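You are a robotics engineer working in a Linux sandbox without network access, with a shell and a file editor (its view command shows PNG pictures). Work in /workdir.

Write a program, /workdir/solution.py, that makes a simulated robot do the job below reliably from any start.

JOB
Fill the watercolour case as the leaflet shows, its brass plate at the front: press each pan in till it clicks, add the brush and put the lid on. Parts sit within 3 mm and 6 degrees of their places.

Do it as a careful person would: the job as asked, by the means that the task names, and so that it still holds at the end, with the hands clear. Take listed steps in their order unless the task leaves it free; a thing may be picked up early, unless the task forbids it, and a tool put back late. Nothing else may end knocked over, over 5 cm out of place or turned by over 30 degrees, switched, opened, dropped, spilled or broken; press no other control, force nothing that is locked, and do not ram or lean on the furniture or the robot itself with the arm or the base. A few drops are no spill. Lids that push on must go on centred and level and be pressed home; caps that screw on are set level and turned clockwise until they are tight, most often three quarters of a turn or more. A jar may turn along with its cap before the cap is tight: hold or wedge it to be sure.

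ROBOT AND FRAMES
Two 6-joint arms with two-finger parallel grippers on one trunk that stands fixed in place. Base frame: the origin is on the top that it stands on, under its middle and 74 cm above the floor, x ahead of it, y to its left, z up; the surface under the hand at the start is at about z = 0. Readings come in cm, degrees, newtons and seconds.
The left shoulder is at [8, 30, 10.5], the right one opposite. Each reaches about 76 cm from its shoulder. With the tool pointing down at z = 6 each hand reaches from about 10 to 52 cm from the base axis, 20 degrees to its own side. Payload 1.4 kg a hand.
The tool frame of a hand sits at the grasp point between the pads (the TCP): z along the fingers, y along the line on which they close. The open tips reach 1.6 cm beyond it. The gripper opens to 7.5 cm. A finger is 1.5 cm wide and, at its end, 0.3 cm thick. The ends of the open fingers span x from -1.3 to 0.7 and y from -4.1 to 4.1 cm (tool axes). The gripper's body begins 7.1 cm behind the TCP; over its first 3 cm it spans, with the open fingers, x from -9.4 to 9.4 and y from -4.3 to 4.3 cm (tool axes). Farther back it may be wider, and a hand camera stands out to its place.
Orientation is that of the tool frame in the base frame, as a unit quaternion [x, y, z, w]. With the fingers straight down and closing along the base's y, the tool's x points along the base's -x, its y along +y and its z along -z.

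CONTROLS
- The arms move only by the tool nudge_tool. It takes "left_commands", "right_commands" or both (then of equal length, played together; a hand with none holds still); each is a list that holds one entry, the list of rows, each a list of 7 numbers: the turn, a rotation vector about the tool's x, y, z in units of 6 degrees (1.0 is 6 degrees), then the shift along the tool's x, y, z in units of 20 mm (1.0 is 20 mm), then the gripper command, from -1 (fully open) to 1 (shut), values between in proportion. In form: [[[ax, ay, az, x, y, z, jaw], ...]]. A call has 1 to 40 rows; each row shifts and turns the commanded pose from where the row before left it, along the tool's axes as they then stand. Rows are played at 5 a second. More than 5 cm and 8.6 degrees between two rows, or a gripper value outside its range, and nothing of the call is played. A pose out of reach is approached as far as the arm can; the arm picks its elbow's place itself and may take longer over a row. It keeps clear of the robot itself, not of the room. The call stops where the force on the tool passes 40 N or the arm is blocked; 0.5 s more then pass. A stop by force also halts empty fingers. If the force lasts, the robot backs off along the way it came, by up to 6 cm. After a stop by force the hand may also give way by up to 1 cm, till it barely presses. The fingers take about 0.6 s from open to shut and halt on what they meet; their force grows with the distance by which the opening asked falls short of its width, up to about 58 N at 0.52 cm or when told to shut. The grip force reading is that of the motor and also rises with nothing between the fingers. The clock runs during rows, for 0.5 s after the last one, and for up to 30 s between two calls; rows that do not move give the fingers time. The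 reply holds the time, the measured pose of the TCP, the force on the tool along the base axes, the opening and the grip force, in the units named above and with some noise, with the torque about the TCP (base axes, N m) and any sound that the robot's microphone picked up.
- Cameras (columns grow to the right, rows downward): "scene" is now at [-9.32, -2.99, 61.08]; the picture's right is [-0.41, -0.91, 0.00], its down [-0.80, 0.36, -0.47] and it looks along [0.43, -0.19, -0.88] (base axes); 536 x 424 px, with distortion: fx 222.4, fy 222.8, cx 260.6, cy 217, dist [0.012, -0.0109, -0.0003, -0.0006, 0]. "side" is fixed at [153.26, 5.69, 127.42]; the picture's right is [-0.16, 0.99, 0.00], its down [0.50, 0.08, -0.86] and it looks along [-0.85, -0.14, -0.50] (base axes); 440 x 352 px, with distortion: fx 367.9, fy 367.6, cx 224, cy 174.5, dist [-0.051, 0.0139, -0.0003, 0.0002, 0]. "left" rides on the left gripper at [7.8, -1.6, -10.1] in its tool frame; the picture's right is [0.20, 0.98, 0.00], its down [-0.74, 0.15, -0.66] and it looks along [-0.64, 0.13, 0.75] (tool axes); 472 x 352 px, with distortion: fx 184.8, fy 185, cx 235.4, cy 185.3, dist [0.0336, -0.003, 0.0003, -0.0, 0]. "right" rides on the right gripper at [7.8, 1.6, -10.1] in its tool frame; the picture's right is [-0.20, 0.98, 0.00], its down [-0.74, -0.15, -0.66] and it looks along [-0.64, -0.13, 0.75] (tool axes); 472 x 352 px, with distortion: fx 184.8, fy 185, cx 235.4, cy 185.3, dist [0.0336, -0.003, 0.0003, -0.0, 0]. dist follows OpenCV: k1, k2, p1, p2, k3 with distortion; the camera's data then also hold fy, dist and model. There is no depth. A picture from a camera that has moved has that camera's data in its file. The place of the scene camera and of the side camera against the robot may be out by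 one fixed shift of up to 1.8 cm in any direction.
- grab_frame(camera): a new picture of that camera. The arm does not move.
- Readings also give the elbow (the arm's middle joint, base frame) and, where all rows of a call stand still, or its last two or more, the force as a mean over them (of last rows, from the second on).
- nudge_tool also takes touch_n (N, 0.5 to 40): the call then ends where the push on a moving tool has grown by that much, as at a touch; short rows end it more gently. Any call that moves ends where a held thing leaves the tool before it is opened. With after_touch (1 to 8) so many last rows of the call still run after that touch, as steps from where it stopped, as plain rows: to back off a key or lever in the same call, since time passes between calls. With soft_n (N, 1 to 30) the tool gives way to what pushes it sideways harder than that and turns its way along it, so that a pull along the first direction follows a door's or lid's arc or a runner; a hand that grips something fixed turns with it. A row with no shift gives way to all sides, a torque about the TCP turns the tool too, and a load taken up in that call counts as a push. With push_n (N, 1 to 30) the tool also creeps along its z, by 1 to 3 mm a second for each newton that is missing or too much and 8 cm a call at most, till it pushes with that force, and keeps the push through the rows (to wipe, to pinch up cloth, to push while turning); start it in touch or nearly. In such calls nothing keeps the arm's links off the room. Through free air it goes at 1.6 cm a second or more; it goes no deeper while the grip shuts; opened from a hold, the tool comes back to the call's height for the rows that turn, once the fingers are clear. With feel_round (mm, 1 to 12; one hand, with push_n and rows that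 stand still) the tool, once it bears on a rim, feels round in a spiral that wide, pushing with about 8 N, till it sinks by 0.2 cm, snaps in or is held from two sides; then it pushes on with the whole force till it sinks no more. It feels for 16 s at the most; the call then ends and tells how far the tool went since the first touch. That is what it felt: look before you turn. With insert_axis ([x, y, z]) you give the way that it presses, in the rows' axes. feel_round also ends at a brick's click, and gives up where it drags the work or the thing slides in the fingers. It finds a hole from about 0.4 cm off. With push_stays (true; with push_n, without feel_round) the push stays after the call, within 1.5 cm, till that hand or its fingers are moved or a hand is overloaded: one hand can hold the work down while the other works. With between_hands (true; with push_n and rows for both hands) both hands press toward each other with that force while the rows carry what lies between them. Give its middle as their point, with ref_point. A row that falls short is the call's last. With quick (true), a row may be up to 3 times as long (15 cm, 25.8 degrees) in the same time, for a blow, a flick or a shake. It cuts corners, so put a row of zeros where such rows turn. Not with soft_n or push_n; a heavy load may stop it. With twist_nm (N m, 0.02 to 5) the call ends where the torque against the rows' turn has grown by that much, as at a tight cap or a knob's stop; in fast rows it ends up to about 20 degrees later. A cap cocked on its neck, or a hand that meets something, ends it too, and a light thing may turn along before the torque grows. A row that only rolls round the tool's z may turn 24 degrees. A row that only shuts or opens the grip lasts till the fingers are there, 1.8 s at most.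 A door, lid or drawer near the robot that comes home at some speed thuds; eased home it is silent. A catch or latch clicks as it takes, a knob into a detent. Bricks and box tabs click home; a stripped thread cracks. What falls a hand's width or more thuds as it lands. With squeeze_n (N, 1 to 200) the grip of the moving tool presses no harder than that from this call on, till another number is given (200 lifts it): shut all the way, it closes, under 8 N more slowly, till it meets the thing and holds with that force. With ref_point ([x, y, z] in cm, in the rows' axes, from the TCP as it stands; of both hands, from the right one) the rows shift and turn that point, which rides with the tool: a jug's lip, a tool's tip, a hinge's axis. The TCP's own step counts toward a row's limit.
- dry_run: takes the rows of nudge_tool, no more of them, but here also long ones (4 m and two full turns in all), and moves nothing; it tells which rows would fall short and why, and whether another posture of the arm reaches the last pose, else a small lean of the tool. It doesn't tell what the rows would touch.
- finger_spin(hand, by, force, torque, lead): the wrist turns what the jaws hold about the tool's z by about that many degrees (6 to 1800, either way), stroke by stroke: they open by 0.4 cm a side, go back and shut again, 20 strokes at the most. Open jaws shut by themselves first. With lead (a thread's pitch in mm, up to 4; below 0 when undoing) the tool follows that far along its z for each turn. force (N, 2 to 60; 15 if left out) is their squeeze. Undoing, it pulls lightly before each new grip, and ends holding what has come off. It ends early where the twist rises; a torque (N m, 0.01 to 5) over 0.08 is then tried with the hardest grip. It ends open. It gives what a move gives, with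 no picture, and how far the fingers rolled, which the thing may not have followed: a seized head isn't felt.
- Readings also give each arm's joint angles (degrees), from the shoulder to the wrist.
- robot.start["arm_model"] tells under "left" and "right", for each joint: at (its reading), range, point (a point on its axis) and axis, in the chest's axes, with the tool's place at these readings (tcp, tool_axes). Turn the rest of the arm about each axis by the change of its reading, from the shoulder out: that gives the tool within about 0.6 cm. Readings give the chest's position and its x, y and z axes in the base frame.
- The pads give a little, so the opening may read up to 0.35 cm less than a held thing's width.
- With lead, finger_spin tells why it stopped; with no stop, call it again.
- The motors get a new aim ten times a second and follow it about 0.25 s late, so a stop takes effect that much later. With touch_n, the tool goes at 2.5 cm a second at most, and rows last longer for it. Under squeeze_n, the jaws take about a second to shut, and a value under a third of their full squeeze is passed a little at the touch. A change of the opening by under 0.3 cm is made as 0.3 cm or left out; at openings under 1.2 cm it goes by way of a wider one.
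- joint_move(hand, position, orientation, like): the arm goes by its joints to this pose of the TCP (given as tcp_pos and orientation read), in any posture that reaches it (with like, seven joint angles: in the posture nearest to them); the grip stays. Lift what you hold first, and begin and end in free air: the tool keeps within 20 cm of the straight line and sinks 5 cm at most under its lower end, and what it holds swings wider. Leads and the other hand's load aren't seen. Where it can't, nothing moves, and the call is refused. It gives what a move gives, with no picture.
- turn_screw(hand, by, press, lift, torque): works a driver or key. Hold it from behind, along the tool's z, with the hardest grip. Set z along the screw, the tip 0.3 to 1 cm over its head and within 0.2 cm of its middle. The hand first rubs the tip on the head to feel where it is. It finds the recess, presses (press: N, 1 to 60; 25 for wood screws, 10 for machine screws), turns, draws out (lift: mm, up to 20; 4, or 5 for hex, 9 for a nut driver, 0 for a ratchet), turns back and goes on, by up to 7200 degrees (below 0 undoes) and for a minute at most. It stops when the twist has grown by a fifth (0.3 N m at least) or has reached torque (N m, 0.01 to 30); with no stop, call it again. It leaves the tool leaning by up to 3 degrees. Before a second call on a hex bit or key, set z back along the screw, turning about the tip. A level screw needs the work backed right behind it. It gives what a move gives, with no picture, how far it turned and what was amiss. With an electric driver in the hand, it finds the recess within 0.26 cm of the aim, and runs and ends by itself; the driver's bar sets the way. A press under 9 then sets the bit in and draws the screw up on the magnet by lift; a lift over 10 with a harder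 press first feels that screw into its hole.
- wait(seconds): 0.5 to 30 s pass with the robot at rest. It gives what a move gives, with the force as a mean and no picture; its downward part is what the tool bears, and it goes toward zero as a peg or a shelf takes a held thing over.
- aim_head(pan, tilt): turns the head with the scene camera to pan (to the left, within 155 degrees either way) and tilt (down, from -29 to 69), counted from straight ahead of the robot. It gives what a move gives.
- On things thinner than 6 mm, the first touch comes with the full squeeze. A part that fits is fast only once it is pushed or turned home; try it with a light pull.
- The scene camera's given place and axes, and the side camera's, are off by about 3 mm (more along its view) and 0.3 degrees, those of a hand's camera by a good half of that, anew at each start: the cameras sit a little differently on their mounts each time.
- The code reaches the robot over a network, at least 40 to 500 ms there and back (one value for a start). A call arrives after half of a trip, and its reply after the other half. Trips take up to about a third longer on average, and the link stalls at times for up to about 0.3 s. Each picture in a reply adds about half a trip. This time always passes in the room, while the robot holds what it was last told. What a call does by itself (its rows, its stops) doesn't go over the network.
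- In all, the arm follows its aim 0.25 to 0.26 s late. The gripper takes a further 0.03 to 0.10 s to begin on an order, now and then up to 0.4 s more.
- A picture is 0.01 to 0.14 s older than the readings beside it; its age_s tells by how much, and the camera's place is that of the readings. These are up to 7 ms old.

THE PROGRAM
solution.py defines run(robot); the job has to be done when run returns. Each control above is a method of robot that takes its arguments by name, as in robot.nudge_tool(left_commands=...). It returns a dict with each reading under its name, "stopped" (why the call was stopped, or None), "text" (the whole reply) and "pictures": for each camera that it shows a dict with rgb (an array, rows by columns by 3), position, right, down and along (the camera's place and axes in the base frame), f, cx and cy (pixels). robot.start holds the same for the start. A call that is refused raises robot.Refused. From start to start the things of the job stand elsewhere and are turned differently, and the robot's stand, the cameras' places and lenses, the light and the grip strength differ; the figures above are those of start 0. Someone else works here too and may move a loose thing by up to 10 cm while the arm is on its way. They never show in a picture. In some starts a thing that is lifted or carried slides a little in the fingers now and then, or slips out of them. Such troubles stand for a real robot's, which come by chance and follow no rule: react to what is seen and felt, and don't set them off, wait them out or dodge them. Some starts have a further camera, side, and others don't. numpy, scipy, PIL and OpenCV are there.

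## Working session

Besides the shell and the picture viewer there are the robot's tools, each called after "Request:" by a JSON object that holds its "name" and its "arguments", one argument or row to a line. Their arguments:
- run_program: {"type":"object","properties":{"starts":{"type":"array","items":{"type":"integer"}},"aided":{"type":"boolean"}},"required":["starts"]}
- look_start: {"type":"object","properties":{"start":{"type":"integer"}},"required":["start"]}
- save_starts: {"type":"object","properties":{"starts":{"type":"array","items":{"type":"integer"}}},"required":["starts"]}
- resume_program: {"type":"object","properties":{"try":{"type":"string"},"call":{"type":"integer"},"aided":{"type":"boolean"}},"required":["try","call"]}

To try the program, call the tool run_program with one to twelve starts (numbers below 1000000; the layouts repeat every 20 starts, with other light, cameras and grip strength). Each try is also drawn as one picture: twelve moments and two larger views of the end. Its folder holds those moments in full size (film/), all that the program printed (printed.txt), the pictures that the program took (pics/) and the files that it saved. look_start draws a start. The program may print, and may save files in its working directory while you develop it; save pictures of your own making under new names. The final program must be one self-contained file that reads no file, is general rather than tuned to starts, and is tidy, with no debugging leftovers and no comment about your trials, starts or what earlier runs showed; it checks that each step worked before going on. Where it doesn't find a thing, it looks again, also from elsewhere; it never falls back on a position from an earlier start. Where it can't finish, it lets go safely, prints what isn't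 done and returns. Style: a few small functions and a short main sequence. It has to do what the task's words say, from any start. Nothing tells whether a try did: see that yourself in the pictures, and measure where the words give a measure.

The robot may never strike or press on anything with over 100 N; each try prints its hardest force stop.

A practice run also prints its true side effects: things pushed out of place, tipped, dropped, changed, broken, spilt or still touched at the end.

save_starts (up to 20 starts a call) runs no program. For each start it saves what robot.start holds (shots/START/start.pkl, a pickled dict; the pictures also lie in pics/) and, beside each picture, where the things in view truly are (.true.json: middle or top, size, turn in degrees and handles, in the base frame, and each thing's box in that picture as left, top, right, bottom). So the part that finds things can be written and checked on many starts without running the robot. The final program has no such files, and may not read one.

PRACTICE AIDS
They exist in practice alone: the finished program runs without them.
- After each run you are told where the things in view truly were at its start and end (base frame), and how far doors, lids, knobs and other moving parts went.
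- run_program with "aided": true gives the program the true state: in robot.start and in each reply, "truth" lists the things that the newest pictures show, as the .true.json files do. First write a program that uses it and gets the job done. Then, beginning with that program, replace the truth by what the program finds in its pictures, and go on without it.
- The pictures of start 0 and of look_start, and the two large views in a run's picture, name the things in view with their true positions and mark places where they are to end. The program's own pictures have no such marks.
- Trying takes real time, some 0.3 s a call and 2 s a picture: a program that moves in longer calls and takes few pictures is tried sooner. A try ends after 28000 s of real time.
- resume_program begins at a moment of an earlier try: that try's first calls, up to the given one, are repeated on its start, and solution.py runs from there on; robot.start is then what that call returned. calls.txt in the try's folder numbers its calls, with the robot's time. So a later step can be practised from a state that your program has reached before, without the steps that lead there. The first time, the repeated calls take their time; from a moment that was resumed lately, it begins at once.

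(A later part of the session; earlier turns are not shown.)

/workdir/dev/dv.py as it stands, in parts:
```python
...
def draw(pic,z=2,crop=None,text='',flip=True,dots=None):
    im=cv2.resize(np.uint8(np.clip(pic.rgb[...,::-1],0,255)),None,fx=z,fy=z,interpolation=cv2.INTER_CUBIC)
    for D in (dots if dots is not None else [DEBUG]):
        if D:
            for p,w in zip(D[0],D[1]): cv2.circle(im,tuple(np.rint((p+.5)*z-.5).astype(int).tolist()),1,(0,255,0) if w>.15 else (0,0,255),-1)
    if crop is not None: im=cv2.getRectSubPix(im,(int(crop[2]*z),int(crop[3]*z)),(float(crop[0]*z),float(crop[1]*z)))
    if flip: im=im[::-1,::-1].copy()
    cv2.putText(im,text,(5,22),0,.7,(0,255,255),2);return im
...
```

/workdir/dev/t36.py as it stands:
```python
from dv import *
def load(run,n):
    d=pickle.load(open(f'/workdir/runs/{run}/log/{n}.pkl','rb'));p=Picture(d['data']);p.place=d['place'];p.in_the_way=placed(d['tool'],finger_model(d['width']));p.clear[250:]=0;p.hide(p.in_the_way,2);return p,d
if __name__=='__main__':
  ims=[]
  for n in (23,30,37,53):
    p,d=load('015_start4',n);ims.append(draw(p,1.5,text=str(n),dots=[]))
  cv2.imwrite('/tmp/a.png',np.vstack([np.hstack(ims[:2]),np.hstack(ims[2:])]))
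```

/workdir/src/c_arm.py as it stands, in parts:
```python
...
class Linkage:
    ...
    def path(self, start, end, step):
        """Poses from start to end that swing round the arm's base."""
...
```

Request:
{"name": "run_program", "arguments": {
  "starts": [43,46,49,58,44,48],
  "aided": true
}}

```text
start 43: the program ran to its end; ended at 858 s after 596 calls; force stops 0; side effects: none; picture: runs/022_start43/film.png
truly, at the start (base frame, cm): watercolour case middle [36.3, -19.5, 1.9], turned -99.0 degrees; round watercolour brush middle [33.4, -60.5, 2.2], turned -82.0 degrees; clear case lid middle [31.8, -48.0, 2.7], turned 8.0 degrees; teal watercolour pan middle [27.0, 17.5, 1.9], turned -90.0 degrees; red watercolour pan middle [27.0, 11.5, 1.9], turned -90.0 degrees; black watercolour pan middle [27.0, 5.5, 1.9], turned -90.0 degrees; yellow watercolour pan middle [27.0, -0.5, 1.9], turned -90.0 degrees; brown watercolour pan middle [35.5, 17.5, 1.9], turned -90.0 degrees; blue watercolour pan middle [35.5, 11.5, 1.9], turned -90.0 degrees; white watercolour pan middle [35.5, 5.5, 1.9], turned -90.0 degrees; purple watercolour pan middle [35.5, -0.5, 1.9], turned -90.0 degrees; orange watercolour pan middle [44.0, 17.5, 1.9], turned -90.0 degrees; grey watercolour pan middle [44.0, 11.5, 1.9], turned -90.0 degrees; green watercolour pan middle [44.0, 5.5, 1.9], turned -90.0 degrees; pink watercolour pan middle [42.6, -1.1, 1.9], turned -91.0 degrees; watercolour case leaflet middle [61.6, -20.8, 13.3], turned -88.0 degrees
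truly, at the end (base frame, cm): watercolour case middle [36.3, -19.5, 1.9], turned -99.0 degrees; round watercolour brush middle [36.4, -19.5, 2.7], turned 171.0 degrees; clear case lid middle [36.5, -19.6, 5.0], turned 81.0 degrees; teal watercolour pan middle [33.5, -13.3, 2.2], turned -99.0 degrees; red watercolour pan middle [39.9, -21.9, 2.2], turned -98.0 degrees; black watercolour pan middle [31.2, -28.3, 2.2], turned -98.0 degrees; yellow watercolour pan middle [41.0, -14.4, 2.2], turned -98.0 degrees; brown watercolour pan middle [32.3, -20.8, 2.2], turned -98.0 degrees; blue watercolour pan middle [34.1, -9.5, 2.2], turned -99.0 degrees; white watercolour pan middle [41.6, -10.7, 2.2], turned -99.0 degrees; purple watercolour pan middle [38.7, -29.5, 2.2], turned 81.0 degrees; orange watercolour pan middle [40.4, -18.2, 2.2], turned -99.0 degrees; grey watercolour pan middle [31.8, -24.6, 2.2], turned -99.0 degrees; green watercolour pan middle [32.9, -17.0, 2.2], turned -99.0 degrees; pink watercolour pan middle [39.3, -25.7, 2.2], turned 81.0 degrees; lid rest board middle [32.1, -50.7, 1.1], turned -82.0 degrees
Mishap: injected drop.
Mishap: the purple pan did not click.
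Mishap: injected drop.
Mishap: injected drop.
Mishap: injected drop.
Done: the pans are clicked in, the brush is in and the lid is on.

start 46: the program ran to its end; ended at 680 s after 374 calls; force stops 0; side effects: none; picture: runs/022_start46/film.png
truly, at the start (base frame, cm): watercolour case middle [30.0, -18.3, 1.9], turned -90.0 degrees; round watercolour brush middle [25.5, -56.0, 2.2], turned -95.0 degrees; clear case lid middle [26.7, -43.4, 2.7], turned -5.0 degrees; teal watercolour pan middle [21.4, 19.5, 1.9], turned -91.0 degrees; red watercolour pan middle [21.2, 13.5, 1.9], turned -91.0 degrees; black watercolour pan middle [21.1, 7.5, 1.9], turned -91.0 degrees; yellow watercolour pan middle [20.9, 1.5, 1.9], turned -91.0 degrees; brown watercolour pan middle [28.9, 20.2, 1.9], turned 0.0 degrees; blue watercolour pan middle [29.7, 13.3, 1.9], turned -91.0 degrees; white watercolour pan middle [29.6, 7.3, 1.9], turned -91.0 degrees; purple watercolour pan middle [29.4, 1.3, 1.9], turned -91.0 degrees; orange watercolour pan middle [38.4, 19.1, 1.9], turned -91.0 degrees; grey watercolour pan middle [39.4, 12.4, 1.9], turned 98.0 degrees; green watercolour pan middle [38.1, 7.1, 1.9], turned -91.0 degrees; pink watercolour pan middle [37.9, 1.1, 1.9], turned -91.0 degrees; watercolour case leaflet middle [56.9, -15.6, 13.3], turned -90.0 degrees
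truly, at the end (base frame, cm): watercolour case middle [30.0, -18.3, 1.9], turned -90.0 degrees; round watercolour brush middle [25.5, -56.0, 2.2], turned -95.0 degrees; clear case lid middle [26.7, -43.4, 2.7], turned -5.0 degrees; teal watercolour pan middle [21.4, 19.5, 1.9], turned -91.0 degrees; red watercolour pan middle [29.9, -3.4, 1.0], turned 89.0 degrees; black watercolour pan middle [21.1, 7.5, 1.9], turned -91.0 degrees; yellow watercolour pan middle [33.9, -12.6, 2.2], turned -90.0 degrees; brown watercolour pan middle [28.9, 20.2, 1.9], turned 0.0 degrees; blue watercolour pan middle [29.7, 13.3, 1.9], turned -91.0 degrees; white watercolour pan middle [33.9, -8.8, 2.2], turned -90.0 degrees; purple watercolour pan middle [33.9, -27.8, 2.2], turned -90.0 degrees; orange watercolour pan middle [33.9, -16.4, 2.2], turned -90.0 degrees; grey watercolour pan middle [39.4, 12.4, 1.9], turned 98.0 degrees; green watercolour pan middle [38.1, 7.1, 1.9], turned -91.0 degrees; pink watercolour pan middle [33.9, -24.0, 2.2], turned -90.0 degrees; lid rest board middle [26.5, -46.1, 1.1], turned -95.0 degrees
Mishap: injected drop.
Mishap: the yellow pan is not where it was.
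Mishap: the purple pan did not click.
Mishap: the pink pan did not click.
Mishap: injected drop.
Mishap: the red pan is not where it was.
Mishap: the red pan is not where it was.
Mishap: the red pan is not where it was.
Mishap: the red pan is not where it was.
Mishap: the red pan is not where it was.
Mishap: the red pan is not where it was.
Mishap: the red pan is not where it was.
Not done: the red pan, the blue pan, the teal pan, the green pan, the brown pan, the grey pan, the black pan, the brush, the lid, because the red pan is not where it was.

start 49: the program ran to its end; ended at 242 s after 134 calls; force stops 0; side effects: none; picture: runs/022_start49/film.png
truly, at the start (base frame, cm): watercolour case middle [29.1, -19.9, 1.9], turned -98.0 degrees; round watercolour brush middle [23.2, -59.6, 2.2], turned -102.0 degrees; clear case lid middle [25.1, -48.6, 2.7], turned -10.0 degrees; teal watercolour pan middle [22.0, 17.5, 1.9], turned -90.0 degrees; red watercolour pan middle [22.0, 11.5, 1.9], turned -90.0 degrees; black watercolour pan middle [22.0, 5.5, 1.9], turned -90.0 degrees; yellow watercolour pan middle [23.3, -0.9, 1.9], turned -10.0 degrees; brown watercolour pan middle [30.5, 17.5, 1.9], turned -90.0 degrees; blue watercolour pan middle [30.5, 11.5, 1.9], turned -90.0 degrees; white watercolour pan middle [31.3, 5.6, 1.9], turned 39.0 degrees; purple watercolour pan middle [30.5, -0.5, 1.9], turned -90.0 degrees; orange watercolour pan middle [39.0, 17.5, 1.9], turned -90.0 degrees; grey watercolour pan middle [39.0, 11.5, 1.9], turned -90.0 degrees; green watercolour pan middle [39.0, 5.5, 1.9], turned -90.0 degrees; pink watercolour pan middle [40.2, -1.9, 1.9], turned -29.0 degrees; watercolour case leaflet middle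 [55.9, -19.4, 13.3], turned -90.0 degrees
truly, at the end (base frame, cm): watercolour case middle [29.1, -19.9, 1.9], turned -98.0 degrees; round watercolour brush middle [23.2, -59.6, 2.2], turned -102.0 degrees; clear case lid middle [25.1, -48.6, 2.7], turned -10.0 degrees; teal watercolour pan middle [22.0, 17.5, 1.9], turned -90.0 degrees; red watercolour pan middle [22.0, 11.5, 1.9], turned -90.0 degrees; black watercolour pan middle [22.0, 5.5, 1.9], turned -90.0 degrees; yellow watercolour pan middle [33.8, -14.8, 2.2], turned -98.0 degrees; brown watercolour pan middle [30.5, 17.5, 1.9], turned -90.0 degrees; blue watercolour pan middle [30.5, 11.5, 1.9], turned -90.0 degrees; white watercolour pan middle [35.0, -14.3, 4.1], turned -161.0 degrees; purple watercolour pan middle [33.5, -0.3, 1.9], turned -90.0 degrees; orange watercolour pan middle [39.0, 17.5, 1.9], turned -90.0 degrees; grey watercolour pan middle [39.0, 11.5, 1.9], turned -90.0 degrees; green watercolour pan middle [39.0, 5.5, 1.9], turned -90.0 degrees; pink watercolour pan middle [40.2, -1.9, 1.9], turned -29.0 degrees; lid rest board middle [25.1, -50.0, 1.1], turned -102.0 degrees
Mishap: injected drop.
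Mishap: the white pan is not where it was.
Mishap: the white pan is not where it was.
Mishap: the white pan is not where it was.
Mishap: the right hand did not get to its place.
Mishap: the white pan is not where it was.
Mishap: the white pan is not where it was.
Mishap: the white pan is not where it was.
Not done: the white pan, the orange pan, the red pan, the pink pan, the purple pan, the blue pan, the teal pan, the green pan, the brown pan, the grey pan, the black pan, the brush, the lid, because the white pan is not where it was.

start 58: the program ran to its end; ended at 1146 s after 679 calls; force stops 0; side effects: none; picture: runs/022_start58/film.png
truly, at the start (base frame, cm): watercolour case middle [29.1, -9.7, 1.9], turned -91.0 degrees; round watercolour brush middle [34.0, -48.2, 2.2], turned -84.0 degrees; clear case lid middle [32.7, -35.6, 2.7], turned 6.0 degrees; teal watercolour pan middle [26.1, 28.9, 1.9], turned -17.0 degrees; red watercolour pan middle [24.7, 23.0, 1.9], turned -88.0 degrees; black watercolour pan middle [24.9, 17.0, 1.9], turned -88.0 degrees; yellow watercolour pan middle [25.1, 11.0, 1.9], turned -88.0 degrees; brown watercolour pan middle [33.0, 29.3, 1.9], turned -88.0 degrees; blue watercolour pan middle [33.2, 23.3, 1.9], turned -88.0 degrees; white watercolour pan middle [33.4, 17.3, 1.9], turned -88.0 degrees; purple watercolour pan middle [33.6, 11.3, 1.9], turned -88.0 degrees; orange watercolour pan middle [41.5, 29.6, 1.9], turned -88.0 degrees; grey watercolour pan middle [41.7, 23.6, 1.9], turned -88.0 degrees; green watercolour pan middle [41.9, 17.6, 1.9], turned -88.0 degrees; pink watercolour pan middle [42.1, 11.6, 1.9], turned -88.0 degrees; paint pan board middle [33.3, 20.3, 0.5], turned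 -88.0 degrees
truly, at the end (base frame, cm): watercolour case middle [28.0, -10.0, 1.9], turned -81.0 degrees; round watercolour brush middle [28.0, -10.0, 2.7], turned 9.0 degrees; clear case lid middle [28.1, -10.1, 5.0], turned 99.0 degrees; teal watercolour pan middle [23.4, -5.0, 2.2], turned -81.0 degrees; red watercolour pan middle [32.1, -11.3, 2.2], turned -81.0 degrees; black watercolour pan middle [25.8, -20.0, 2.2], turned -81.0 degrees; yellow watercolour pan middle [30.9, -3.8, 2.2], turned -81.0 degrees; brown watercolour pan middle [24.6, -12.5, 2.2], turned -81.0 degrees; blue watercolour pan middle [22.8, -1.2, 2.2], turned -81.0 degrees; white watercolour pan middle [30.3, 0.0, 2.2], turned -81.0 degrees; purple watercolour pan middle [33.3, -18.8, 2.2], turned -81.0 degrees; orange watercolour pan middle [31.5, -7.5, 2.2], turned -81.0 degrees; grey watercolour pan middle [25.2, -16.3, 2.2], turned -81.0 degrees; green watercolour pan middle [24.0, -8.7, 2.2], turned -81.0 degrees; pink watercolour pan middle [32.7, -15.0, 2.2], turned -81.0 degrees; paint pan board middle [33.3, 20.3, 0.5], turned -88.0 degrees
Mishap: injected drop.
Mishap: injected drop.
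Mishap: injected drop.
Mishap: injected drop.
Mishap: injected drop.
Mishap: injected drop.
Done: the pans are clicked in, the brush is in and the lid is on.

start 44: the program ran to its end; ended at 1564 s after 884 calls; force stops 0; side effects: none; picture: runs/022_start44/film.png
truly, at the start (base frame, cm): watercolour case middle [28.8, -16.5, 1.9], turned -87.0 degrees; round watercolour brush middle [32.8, -57.2, 2.2], turned -87.0 degrees; clear case lid middle [32.1, -44.6, 2.7], turned 3.0 degrees; teal watercolour pan middle [26.0, 22.1, 1.9], turned -51.0 degrees; red watercolour pan middle [25.5, 15.6, 1.9], turned 105.0 degrees; black watercolour pan middle [25.4, 8.4, 1.9], turned -85.0 degrees; yellow watercolour pan middle [25.9, 2.4, 1.9], turned -85.0 degrees; brown watercolour pan middle [32.9, 21.0, 1.9], turned -85.0 degrees; blue watercolour pan middle [33.4, 15.0, 1.9], turned -85.0 degrees; white watercolour pan middle [33.9, 9.0, 1.9], turned -85.0 degrees; purple watercolour pan middle [35.7, 2.9, 1.9], turned 13.0 degrees; orange watercolour pan middle [41.4, 21.7, 1.9], turned -85.0 degrees; grey watercolour pan middle [41.9, 15.7, 1.9], turned -85.0 degrees; green watercolour pan middle [42.3, 9.7, 1.9], turned -85.0 degrees; pink watercolour pan middle [42.8, 3.7, 1.9], turned -85.0 degrees; paint pan board middle [33.6, 12.0, 0.5], turned -85.0 degrees
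truly, at the end (base frame, cm): watercolour case middle [28.8, -16.5, 1.9], turned -87.0 degrees; round watercolour brush middle [28.9, -16.6, 2.7], turned -177.0 degrees; clear case lid middle [29.0, -16.6, 5.0], turned 93.0 degrees; teal watercolour pan middle [24.8, -11.0, 2.2], turned -87.0 degrees; red watercolour pan middle [32.8, -18.2, 2.2], turned 93.0 degrees; black watercolour pan middle [25.6, -26.2, 2.2], turned -87.0 degrees; yellow watercolour pan middle [32.4, -10.6, 2.2], turned -87.0 degrees; brown watercolour pan middle [25.2, -18.6, 2.2], turned -87.0 degrees; blue watercolour pan middle [24.6, -7.2, 2.2], turned -87.0 degrees; white watercolour pan middle [32.2, -6.8, 2.2], turned -86.0 degrees; purple watercolour pan middle [33.2, -25.8, 2.2], turned 92.0 degrees; orange watercolour pan middle [32.6, -14.4, 2.2], turned -87.0 degrees; grey watercolour pan middle [25.4, -22.4, 2.2], turned -87.0 degrees; green watercolour pan middle [25.0, -14.8, 2.2], turned 93.0 degrees; pink watercolour pan middle [33.0, -22.0, 2.2], turned -88.0 degrees; lid rest board middle [32.3, -47.3, 1.1], turned -87.0 degrees
Mishap: the white pan did not click.
Mishap: the fingers did not close on it.
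Mishap: the white pan did not click.
Mishap: the white pan is out of reach.
Mishap: the white pan is not where it was.
Mishap: the white pan is out of reach.
Mishap: the purple pan did not click.
Mishap: injected drop.
Mishap: injected drop.
Mishap: the green pan is not where it was.
Mishap: stopped in row 26 (left hand): the held thing left the tool; the commanded pose is now the measured one.
Mishap: the green pan is not where it was.
Mishap: injected drop.
Mishap: the black pan could not be brought within reach.
Mishap: stopped in row 10 (left hand): the held thing left the tool; the commanded pose is now the measured one.
Mishap: injected drop.
Done: the pans are clicked in, the brush is in and the lid is on.

start 48: the program ran to its end; ended at 1255 s after 781 calls; force stops 0; side effects: none; picture: runs/022_start48/film.png
truly, at the start (base frame, cm): watercolour case middle [32.6, -23.0, 1.9], turned -90.0 degrees; round watercolour brush middle [33.6, -66.1, 2.2], turned -85.0 degrees; clear case lid middle [32.4, -53.5, 2.7], turned 5.0 degrees; teal watercolour pan middle [25.8, 14.5, 1.9], turned -88.0 degrees; red watercolour pan middle [27.9, 8.9, 1.9], turned 54.0 degrees; black watercolour pan middle [26.1, 2.5, 1.9], turned -88.0 degrees; yellow watercolour pan middle [26.3, -3.5, 1.9], turned -88.0 degrees; brown watercolour pan middle [34.3, 14.7, 1.9], turned -88.0 degrees; blue watercolour pan middle [34.4, 8.7, 1.9], turned -88.0 degrees; white watercolour pan middle [35.7, 3.0, 1.9], turned -90.0 degrees; purple watercolour pan middle [34.8, -3.3, 1.9], turned -88.0 degrees; orange watercolour pan middle [42.8, 15.0, 1.9], turned -88.0 degrees; grey watercolour pan middle [42.9, 9.0, 1.9], turned -88.0 degrees; green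 watercolour pan middle [43.1, 3.0, 1.9], turned -88.0 degrees; pink watercolour pan middle [43.3, -3.0, 1.9], turned -88.0 degrees; watercolour case leaflet middle [60.5, -28.1, 13.3], turned -91.0 degrees
truly, at the end (base frame, cm): watercolour case middle [32.6, -23.0, 1.9], turned -90.0 degrees; round watercolour brush middle [32.7, -23.1, 2.7], turned -180.0 degrees; clear case lid middle [32.7, -23.1, 5.0], turned 90.0 degrees; teal watercolour pan middle [28.8, -17.3, 2.2], turned -90.0 degrees; red watercolour pan middle [36.5, -24.9, 2.2], turned 91.0 degrees; black watercolour pan middle [28.9, -32.5, 2.2], turned 90.0 degrees; yellow watercolour pan middle [36.4, -17.3, 2.2], turned -90.0 degrees; brown watercolour pan middle [28.9, -24.9, 2.2], turned -89.0 degrees; blue watercolour pan middle [28.8, -13.5, 2.2], turned -90.0 degrees; white watercolour pan middle [36.4, -13.5, 2.2], turned -90.0 degrees; purple watercolour pan middle [36.5, -32.5, 2.2], turned -89.0 degrees; orange watercolour pan middle [36.4, -21.1, 2.2], turned -90.0 degrees; grey watercolour pan middle [28.9, -28.7, 2.2], turned -89.0 degrees; green watercolour pan middle [28.8, -21.1, 2.2], turned 90.0 degrees; pink watercolour pan middle [36.5, -28.7, 2.2], turned -90.0 degrees; lid rest board middle [32.7, -56.3, 1.1], turned -85.0 degrees
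Mishap: injected drop.
Mishap: injected drop.
Mishap: the purple pan did not click.
Mishap: injected drop.
Mishap: injected drop.
Mishap: the black pan is not where it was.
Mishap: the black pan could not be brought within reach.
Done: the pans are clicked in, the brush is in and the lid is on.
```

```bash
cd /workdir && show(){ echo "== $1"; awk -v c="$2" '/^# > add_/{on=($5==c)} on' runs/022_start$1/trace.txt | grep -E "INJECT|TROUBLE (appr|take_|bring|drag|fit_in)|truth (bring|add_pan)|> (add_|drag|bring)|< approach" | cut -c1-170 | sed 's/array//' | head -$3; }; show 46 red 14; show 49 white 26; show 44 white 30; show 44 green 24
```

```text
== 46
# > add_pan 287 red
  # > bring_pan_near 289 red
      # < approach_pan [21.35 13.86 0.92 | -94.3 t0.0]
    # INJECT drop red w [29.35 1.60 10.17 | 179.2 t119.4] ([29.9, -3.4, 1.0], 89.0, 180) rel (([-14.9,  -0.1,   1. ]), 179.0, 180)
    # TROUBLE bring_pan_near injected drop
    # truth bring_pan_near red w ([29.9, -3.4, 1.0], 89.0, 180) rel (([-14.9,  -0.1,   1. ]), 179.0, 180)
  # truth add_pan red w ([29.9, -3.4, 1.0], 89.0, 180) rel (([-14.9,  -0.1,   1. ]), 179.0, 180)
# > add_pan 304 red
  # > bring_pan_near 308 red
        # TROUBLE approach_pan the red pan is not where it was
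      # TROUBLE take_pan the red pan is not where it was
    # TROUBLE bring_pan_near the red pan is not where it was
    # truth bring_pan_near red w ([29.9, -3.4, 1.0], 89.0, 180) rel (([-14.9,  -0.1,   1. ]), 179.0, 180)
  # truth add_pan red w ([29.9, -3.4, 1.0], 89.0, 180) rel (([-14.9,  -0.1,   1. ]), 179.0, 180)
== 49
# > add_pan 39 white
    # < approach_pan [31.24 6.09 1.01 | -142.2 t0.0]
    # INJECT drop white w [33.87 -10.91 10.32 | -111.6 t111.1] ([35.1, -14.3, 4.1], -161.0, 180) rel (([-6.38,  5.16,  4.1 ]), -63.0, 180)
    # TROUBLE fit_in injected drop
  # truth add_pan white w ([35.1, -14.3, 4.1], -161.0, 180) rel (([-6.38,  5.16,  4.1 ]), -63.0, 180)
# > add_pan 57 white
      # TROUBLE approach_pan the white pan is not where it was
    # TROUBLE take_pan the white pan is not where it was
  # truth add_pan white w ([35.1, -14.3, 4.1], -161.0, 180) rel (([-6.38,  5.16,  4.1 ]), -63.0, 180)
# > add_pan 61 white
  # > bring_pan_near 65 white
        # TROUBLE approach_pan the white pan is not where it was
      # TROUBLE take_pan the white pan is not where it was
    # TROUBLE bring_pan_near the white pan is not where it was
    # truth bring_pan_near white w ([35.1, -14.3, 4.1], -161.0, 180) rel (([-6.38,  5.16,  4.1 ]), -63.0, 180)
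  # truth add_pan white w ([35.1, -14.3, 4.1], -161.0, 180) rel (([-6.38,  5.16,  4.1 ]), -63.0, 180)
# > add_pan 67 white
  # > bring_pan_near 77 white
        # TROUBLE approach_pan the white pan is not where it was
      # TROUBLE take_pan the white pan is not where it was
    # TROUBLE bring_pan_near the white pan is not where it was
    # truth bring_pan_near white w ([35.1, -14.3, 4.1], -161.0, 180) rel (([-6.38,  5.16,  4.1 ]), -63.0, 180)
  # truth add_pan white w ([35.1, -14.3, 4.1], -161.0, 180) rel (([-6.38,  5.16,  4.1 ]), -63.0, 180)
# > add_pan 81 white
    # < approach_pan [35.00 -13.89 3.33 | -161.7 t0.0]
    # TROUBLE fit_in the right hand did not get to its place
== 44
# > add_pan 39 white
    # < approach_pan [34.28 9.38 0.87 | 93.9 t0.0]
  # truth add_pan white w ([32.5, -6.4, 2.7], -86.0, 15) rel (([-9.89,  4.22,  2.7 ]), 1.0, 15)
# > add_pan 91 white
  # > bring_pan_near 93 white
      # < approach_pan [49.88 0.36 3.41 | 92.2 t0.0]
      # TROUBLE take_pan the fingers did not close on it
    # TROUBLE bring_pan_near the fingers did not close on it
    # truth bring_pan_near white w ([32.5, -6.4, 2.7], -86.0, 15) rel (([-9.89,  4.22,  2.7 ]), 1.0, 15)
  # truth add_pan white w ([32.5, -6.4, 2.7], -86.0, 15) rel (([-9.89,  4.22,  2.7 ]), 1.0, 15)
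# > add_pan 108 white
    # < approach_pan [32.95 -6.63 2.15 | 95.0 t0.0]
  # truth add_pan white w ([32.8, -6.1, 2.7], -87.0, 0) rel (([-10.18,   4.54,   2.7 ]), 0.0, 0)
# > add_pan 158 white
  # > bring_pan_near 167 white
    # TROUBLE bring_pan_near the white pan is out of reach
    # truth bring_pan_near white w ([32.8, -6.1, 2.7], -87.0, 0) rel (([-10.18,   4.54,   2.7 ]), 0.0, 0)
  # truth add_pan white w ([32.8, -6.1, 2.7], -87.0, 0) rel (([-10.18,   4.54,   2.7 ]), 0.0, 0)
# > add_pan 167 white
  # > bring_pan_near 170 white
    # > drag_pan 170 white [0.17 -0.00 2.69 | -0.0 t174.0]
        # TROUBLE approach_pan the white pan is not where it was
      # TROUBLE drag_pan the white pan is not where it was
    # TROUBLE bring_pan_near the white pan is not where it was
    # truth bring_pan_near white w ([32.8, -6.1, 2.7], -87.0, 0) rel (([-10.18,   4.54,   2.7 ]), 0.0, 0)
  # truth add_pan white w ([32.8, -6.1, 2.7], -87.0, 0) rel (([-10.18,   4.54,   2.7 ]), 0.0, 0)
# > add_pan 173 white
  # > bring_pan_near 175 white
    # TROUBLE bring_pan_near the white pan is out of reach
    # truth bring_pan_near white w ([32.8, -6.1, 2.7], -87.0, 0) rel (([-10.18,   4.54,   2.7 ]), 0.0, 0)
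== 44
# > add_pan 454 green
  # > bring_pan_near 456 green
      # < approach_pan [42.69 10.12 1.02 | 96.3 t0.0]
    # INJECT drop green w [24.87 2.30 8.19 | 179.9 t119.0] ([26.0, 5.2, 2.4], 133.0, 90) rel (([-21.82,  -1.66,   2.4 ]), -140.0, 90)
    # TROUBLE bring_pan_near injected drop
    # truth bring_pan_near green w ([26.0, 5.2, 2.4], 133.0, 90) rel (([-21.82,  -1.66,   2.4 ]), -140.0, 90)
  # truth add_pan green w ([26.0, 5.2, 2.4], 133.0, 90) rel (([-21.82,  -1.66,   2.4 ]), -140.0, 90)
# > add_pan 474 green
  # > bring_pan_near 480 green
        # TROUBLE approach_pan the green pan is not where it was
      # TROUBLE take_pan the green pan is not where it was
    # TROUBLE bring_pan_near the green pan is not where it was
    # truth bring_pan_near green w ([26.0, 5.2, 2.4], 133.0, 90) rel (([-21.82,  -1.66,   2.4 ]), -140.0, 90)
  # truth add_pan green w ([26.0, 5.2, 2.4], 133.0, 90) rel (([-21.82,  -1.66,   2.4 ]), -140.0, 90)
# > add_pan 483 green
  # > bring_pan_near 489 green
      # < approach_pan [26.84 5.10 2.30 | 163.4 t87.9]
    # TROUBLE bring_pan_near stopped in row 26 (left hand): the held thing left the tool; the commanded pose is now the measured one
    # truth bring_pan_near green w ([43.2, 5.0, 1.9], 94.0, 0) rel (([-20.72,  15.51,   1.9 ]), -179.0, 0)
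  # truth add_pan green w ([43.2, 5.0, 1.9], 94.0, 0) rel (([-20.72,  15.51,   1.9 ]), -179.0, 0)
# > add_pan 502 green
  # > bring_pan_near 511 green
        # TROUBLE approach_pan the green pan is not where it was
      # TROUBLE take_pan the green pan is not where it was
```

```bash
cd /workdir && awk '/^# > add_pan 304 red/{on=1} on' runs/022_start46/trace.txt | grep -v "miss\| right n\| left n" | awk '!/# fit/ || /q0\.[5-9]|q1/' | head -16 | cut -c1-150; echo; awk '/^# > add_pan 158 white/{on=1} on' runs/022_start44/trace.txt | grep -v "miss\| right n\| left n" | awk '!/# fit/ || /q0\.[4-9]|q1/' | head -32 | cut -c1-150; echo;  awk '/^# > add_pan 483 green/{on=1} on' runs/022_start44/trace.txt | awk '/< approach/{on=1} on' | head -9 | cut -c1-170
```

```text
# > add_pan 304 red
  # find_case [30.56 -18.06 -0.11 | -89.8 t0.3]
  # look 308 right [29.52 1.47 11.63 | -126.4 t178.1] off [-1.2   0.5  -0.88  0.42 -2.49  1.96]
  # fit 4 q0.83 [30.16 -2.91 2.06 | -90.8 t177.5] d [-1.09 -2.29  0.75  0.16 -0.49  1.24]
  # fit 4 q0.83 [30.17 -2.90 2.01 | -90.7 t177.0] d [-0.29 -0.38 -0.07 -0.   -0.02  0.05]
  # > bring_pan_near 308 red
    # > take_pan 308 red [-0.41 0.00 -0.45 | 0.0 t15.0]
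      # > approach_pan 308 red [-0.41 0.00 -0.45 | 0.0 t15.0]
        # look 310 right [30.13 -2.65 6.43 | -90.3 t167.6] off [-1.2   0.5  -0.88  0.42 -2.49  1.96]
        # TROUBLE approach_pan the red pan is not where it was
      # TROUBLE take_pan the red pan is not where it was
    # TROUBLE bring_pan_near the red pan is not where it was
    # truth bring_pan_near red w ([29.9, -3.4, 1.0], 89.0, 180) rel (array([-14.9,  -0.1,   1. ]), 179.0, 180)
  # TROUBLE add_pan the red pan is not where it was
  # truth add_pan red w ([29.9, -3.4, 1.0], 89.0, 180) rel (array([-14.9,  -0.1,   1. ]), 179.0, 180)
# > let_go 310

# > add_pan 158 white
  # find_case [29.46 -16.63 -0.09 | -87.5 t0.2]
  # look 162 right [29.71 -16.45 11.52 | -150.3 t179.8] off [ 1.45  0.06 -0.46 -1.24  2.72 -2.77]
  # find_case [29.38 -16.79 -0.08 | -86.3 t0.4]
  # look 164 right [29.33 -16.76 8.78 | -100.2 t179.7] off [ 1.44  0.03 -0.57 -1.27  2.68 -2.74]
  # fit 18 q0.86 [29.58 -16.54 -0.02 | -86.1 t0.3] d [ 0.37  0.17  0.22 -0.17  0.14  0.01]
  # find_case [29.45 -16.63 -0.09 | -87.5 t0.2]
  # find_case [29.54 -16.54 -0.03 | -87.5 t0.2]
  # > bring_pan_near 167 white
    # TROUBLE bring_pan_near the white pan is out of reach
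    # truth bring_pan_near white w ([32.8, -6.1, 2.7], -87.0, 0) rel (array([-10.18,   4.54,   2.7 ]), 0.0, 0)
  # TROUBLE add_pan the white pan is out of reach
  # truth add_pan white w ([32.8, -6.1, 2.7], -87.0, 0) rel (array([-10.18,   4.54,   2.7 ]), 0.0, 0)
# > let_go 167
# > add_pan 167 white
  # find_case [29.54 -16.54 -0.02 | -87.5 t0.2]
  # look 170 right [33.19 -6.62 12.04 | -139.6 t179.3] off [ 1.45  0.06 -0.6  -1.19  2.63 -2.86]
  # fit 4 q0.89 [33.84 -6.16 1.54 | 93.9 t1.0] d [-0.84  0.62  3.92  0.11 -0.33  0.64]
  # > bring_pan_near 170 white
    # > drag_pan 170 white [0.17 -0.00 2.69 | -0.0 t174.0]
      # > approach_pan 170 white [0.17 -0.00 2.69 | -0.0 t174.0] 2
        # look 173 left [33.47 -6.23 8.06 | 93.8 t174.0] off [0. 0. 0. 0. 0. 0.]
        # fit 4 q0.90 [32.92 -6.26 2.51 | 65.3 t89.5] d [ 2.47 -0.48 -0.32 -0.16  0.1  -0.15]
        # fit 4 q0.88 [32.87 -6.25 2.53 | 162.9 t89.5] d [ 0.98 -0.06  1.54 -0.02  0.05  0.01]
        # fit 4 q0.53 [36.47 -9.35 1.97 | -5.2 t93.2] d [ 0.73  3.23  0.86  0.38 -0.24 -0.41]
        # fit 4 q0.60 [36.50 -9.39 1.78 | -4.7 t94.0] d [ 0.42  0.72  0.14  0.19  0.04 -0.01]
        # fit 4 q0.65 [32.71 -4.65 4.07 | -83.1 t172.3] d [-0.49  7.71  3.15 -0.52  0.04 -0.77]
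        # fit 4 q0.66 [32.71 -4.60 4.11 | -83.3 t170.6] d [-0.58  1.61  0.13 -0.05 -0.   -0.05]
        # TROUBLE approach_pan the white pan is not where it was
      # TROUBLE drag_pan the white pan is not where it was
    # TROUBLE bring_pan_near the white pan is not where it was
    # truth bring_pan_near white w ([32.8, -6.1, 2.7], -87.0, 0) rel (array([-10.18,   4.54,   2.7 ]), 0.0, 0)

      # < approach_pan [26.84 5.10 2.30 | 163.4 t87.9]
497 t847.7 left n4  p[25.73, 6.98, 3.37] F[-1.1, 0.3, 1.7] g5.77 
      # miss [-0.05  0.08 -0.13]
498 t849.3 left n1 {'squeeze_n': 50} p[25.8, 6.95, 3.35] F[0.3, -0.6, 1.3] g4.31 
    # < take_pan [26.84 5.10 2.30 | 163.4 t87.9]
499 t851.3 left n6  p[25.93, 6.95, 7.79] F[0.4, 0.0, -2.1] g4.31 
    # miss [0.11 0.03 0.04]
500 t858.8 left n26  p[42.93, 5.39, 6.26] F[-0.4, 1.0, 0.5] g0.0 ['stopped in row 26 (left hand): the held thing left the tool; the commanded pose is now the measured one
    # TROUBLE bring_pan_near stopped in row 26 (left hand): the held thing left the tool; the commanded pose is now the measured one
```

```bash
cd /workdir && grep -B7 -A3 "row 10 (left hand): the held thing left the tool; the commanded pose is now the measured one'" runs/022_start44/trace.txt | cut -c1-170 | head -14; for s in 44 48; do awk -v c="black" '/^# > add_/{on=($5==c)} on' runs/022_start$s/trace.txt | grep -E "INJECT|TROUBLE (add|drag|fit_in)|truth (bring)|> (drag)|< approach" | cut -c1-150 | sed 's/array//'; echo; done; cd dev; cat > /tmp/t.py <<'EOF'
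import sys;sys.path.insert(0,'/workdir/dev')
from t36 import *
ims=[]
for r,n in(('022_start46',310),('022_start44',173)):
    p,d=load(r,n);ims.append(draw(p,1.6,dots=[]))
cv2.imwrite('/tmp/a.png',np.hstack(ims))
EOF
python /tmp/t.py
```

```text
      # < approach_pan [42.18 16.08 1.03 | 96.4 t0.0]
741 t1327.9 left n4  p[41.76, 16.13, 3.55] F[-0.8, -0.4, 1.0] g4.44 
      # miss [ 0.05 -0.04  0.09]
742 t1329.3 left n1 {'squeeze_n': 50} p[41.73, 16.15, 3.29] F[-0.8, -0.7, 0.8] g2.9 
    # < take_pan [42.18 16.08 1.03 | 96.4 t0.0]
743 t1331.3 left n6  p[41.95, 16.25, 7.27] F[0.3, -0.3, -1.1] g2.9 
    # miss [ 0.18  0.11 -0.48]
744 t1334.5 left n10  p[25.64, 2.6, 5.92] F[0.9, -0.8, 0.1] g0.0 ['stopped in row 10 (left hand): the held thing left the tool; the commanded pose is now the measured one
    # TROUBLE bring_pan_near stopped in row 10 (left hand): the held thing left the tool; the commanded pose is now the measured one
    # truth bring_pan_near grey w ([25.4, 1.7, 1.9], -93.0, 0) rel (array([-18.35,  -2.44,   1.9 ]), -6.0, 0)
  # TROUBLE add_pan stopped in row 10 (left hand): the held thing left the tool; the commanded pose is now the measured one
    # < approach_pan [25.33 8.57 1.09 | 93.7 t0.0]
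    # INJECT drop black w [25.33 -27.96 9.86 | -81.7 t133.4] ([22.8, -34.2, 1.3], 96.0, 165) rel (([17.36, -6.92,  1.3 ]), -177.0, 165)
    # TROUBLE fit_in injected drop
  # TROUBLE add_pan injected drop
      # < approach_pan [23.31 -34.23 2.04 | -83.8 t178.8]
  # truth bring_pan_near black w ([25.3, 4.0, 1.9], -92.0, 180) rel (([-20.66,  -2.42,   1.9 ]), -5.0, 180)
      # < approach_pan [25.57 4.64 2.71 | -87.7 t176.6]
  # truth bring_pan_near black w ([42.3, 2.6, 1.9], 88.0, 180) rel (([-18.37,  14.48,   1.9 ]), 175.0, 180)
      # < approach_pan [42.22 3.01 2.87 | -89.3 t175.8]
  # truth bring_pan_near black w ([41.7, 2.2, 1.9], -91.0, 180) rel (([-18.  ,  13.86,   1.9 ]), -4.0, 180)
      # < approach_pan [41.68 2.59 2.77 | -87.8 t176.1]
  # truth bring_pan_near black w ([41.8, 4.6, 2.4], 91.0, 90) rel (([-20.39,  14.09,   2.4 ]), 178.0, 90)
  # TROUBLE add_pan the black pan could not be brought within reach
      # < approach_pan [41.95 6.30 2.86 | -25.8 t90.5]
  # truth bring_pan_near black w ([25.2, 3.9, 1.9], -93.0, 0) rel (([-20.56,  -2.53,   1.9 ]), -6.0, 0)
    # < approach_pan [25.39 4.09 0.97 | 88.5 t0.0]

    # < approach_pan [25.29 2.71 1.03 | 91.5 t0.0]
    # INJECT drop black w [27.95 -33.04 10.45 | -80.1 t122.9] ([30.2, -28.7, 2.7], 74.0, 180) rel (([ 5.7, -2.4,  2.7]), 164.0, 180)
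    # TROUBLE fit_in injected drop
  # TROUBLE add_pan injected drop
      # < approach_pan [29.55 -29.01 3.70 | 74.9 t177.4]
  # truth bring_pan_near black w ([35.2, -1.8, 1.9], 90.0, 180) rel (([-21.2,   2.6,   1.9]), -180.0, 180)
    # truth bring_pan_near black w ([40.3, -2.9, 1.9], 91.0, 180) rel (([-20.1,   7.7,   1.9]), -179.0, 180)
  # TROUBLE add_pan the black pan is not where it was
      # < approach_pan [40.13 -3.02 2.83 | -88.7 t177.6]
  # truth bring_pan_near black w ([43.4, 1.7, 1.9], -90.0, 180) rel (([-24.7,  10.8,   1.9]), 0.0, 180)
      # < approach_pan [43.08 1.42 2.75 | -89.2 t177.4]
  # truth bring_pan_near black w ([43.1, 1.6, 1.9], 91.0, 180) rel (([-24.6,  10.5,   1.9]), -179.0, 180)
      # < approach_pan [42.79 1.30 2.75 | -88.5 t177.3]
  # truth bring_pan_near black w ([43.1, 1.3, 1.9], -90.0, 180) rel (([-24.3,  10.5,   1.9]), 0.0, 180)
      # < approach_pan [42.77 0.98 2.73 | -89.1 t177.6]
  # truth bring_pan_near black w ([43.2, 1.4, 1.9], 90.0, 180) rel (([-24.4,  10.6,   1.9]), -180.0, 180)
  # TROUBLE add_pan the black pan could not be brought within reach
      # < approach_pan [42.84 1.09 2.74 | -88.6 t177.5]
  # truth bring_pan_near black w ([43.1, 3.8, 2.4], -77.0, 90) rel (([-26.8,  10.5,   2.4]), 13.0, 90)
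      # < approach_pan [42.84 4.94 2.57 | 75.8 t88.8]
  # truth bring_pan_near black w ([34.9, -1.6, 1.9], 90.0, 0) rel (([-21.4,   2.3,   1.9]), -180.0, 0)
    # < approach_pan [34.06 -1.31 0.94 | 90.4 t0.0]
```

View /tmp/a.png

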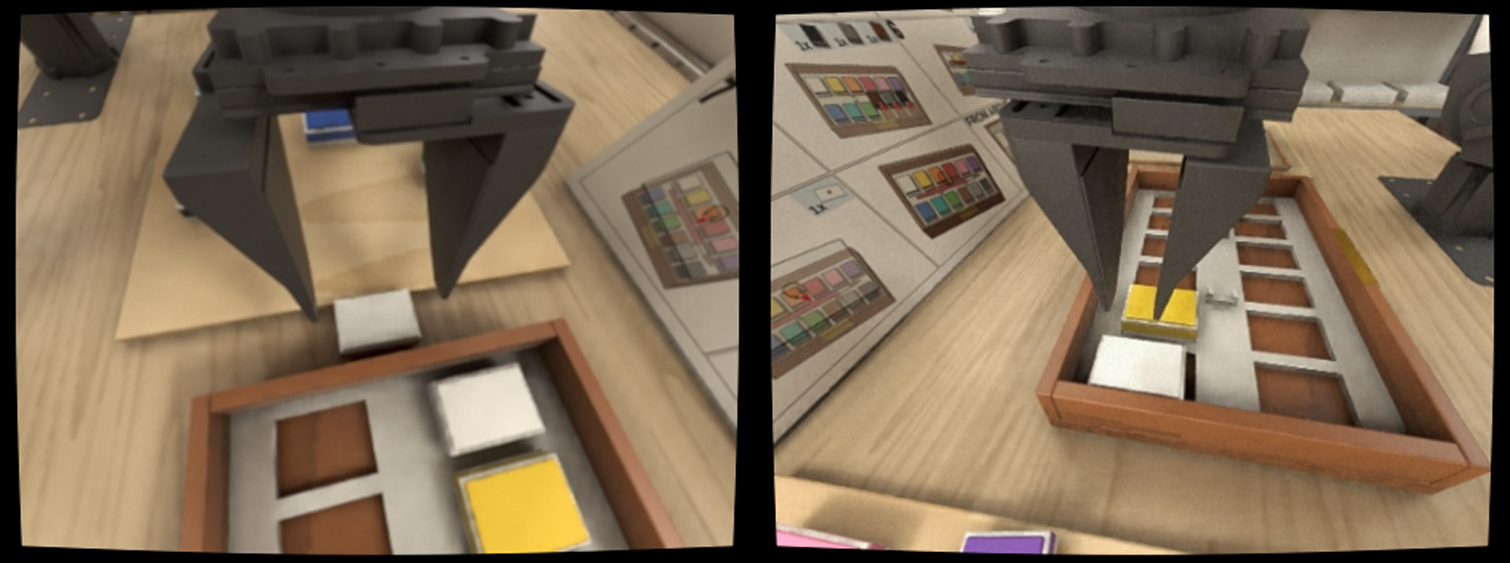

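```bash
cd /workdir && for s in 44 48 58 43; do grep -E "> take_pan|truth bring" runs/022_start$s/trace.txt | grep -A1 -E "take_pan.* t([0-9]|[0-9][0-9]|1[0-4][0-9])\.0\]" | grep -v "^--" | sed 's/rel.*//; s/\[-*[0-9]\.[0-9]* -*0.00 .*|//' | paste - - | cut -c1-130; done
```

```text
    # > take_pan 480 green  -0.0 t125.0]	    # truth bring_pan_near green w ([26.0, 5.2, 2.4], 133.0, 90) 
    # > take_pan 489 green  -0.0 t120.0]	    # truth bring_pan_near green w ([43.2, 5.0, 1.9], 94.0, 0) 
    # > take_pan 602 black  180.0 t25.0]	  # truth bring_pan_near black w ([25.3, 4.0, 1.9], -92.0, 180) 
    # > take_pan 624 black  180.0 t30.0]	  # truth bring_pan_near black w ([42.3, 2.6, 1.9], 88.0, 180) 
    # > take_pan 643 black  180.0 t30.0]	  # truth bring_pan_near black w ([41.7, 2.2, 1.9], -91.0, 180) 
    # > take_pan 661 black  180.0 t30.0]	  # truth bring_pan_near black w ([41.8, 4.6, 2.4], 91.0, 90) 
    # > take_pan 686 black  180.0 t90.0]	  # truth bring_pan_near black w ([25.2, 3.9, 1.9], -93.0, 0) 
    # > take_pan 153 purple  180.0 t35.0]	  # truth bring_pan_near purple w ([34.9, -4.0, 2.4], -92.0, 90) 
    # > take_pan 175 purple  180.0 t100.0]	  # truth bring_pan_near purple w ([34.8, -4.7, 1.9], -91.0, 0) 
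    # > take_pan 466 black  180.0 t30.0]	  # truth bring_pan_near black w ([35.2, -1.8, 1.9], 90.0, 180) 
    # > take_pan 483 black  180.0 t30.0]	    # truth bring_pan_near black w ([40.3, -2.9, 1.9], 91.0, 180) 
    # > take_pan 491 black  180.0 t30.0]	  # truth bring_pan_near black w ([43.4, 1.7, 1.9], -90.0, 180) 
    # > take_pan 509 black  180.0 t30.0]	  # truth bring_pan_near black w ([43.1, 1.6, 1.9], 91.0, 180) 
    # > take_pan 527 black  180.0 t30.0]	  # truth bring_pan_near black w ([43.1, 1.3, 1.9], -90.0, 180) 
    # > take_pan 546 black  180.0 t30.0]	  # truth bring_pan_near black w ([43.2, 1.4, 1.9], 90.0, 180) 
    # > take_pan 571 black  180.0 t30.0]	  # truth bring_pan_near black w ([43.1, 3.8, 2.4], -77.0, 90) 
    # > take_pan 597 black  180.0 t90.0]	  # truth bring_pan_near black w ([34.9, -1.6, 1.9], 90.0, 0) 
```

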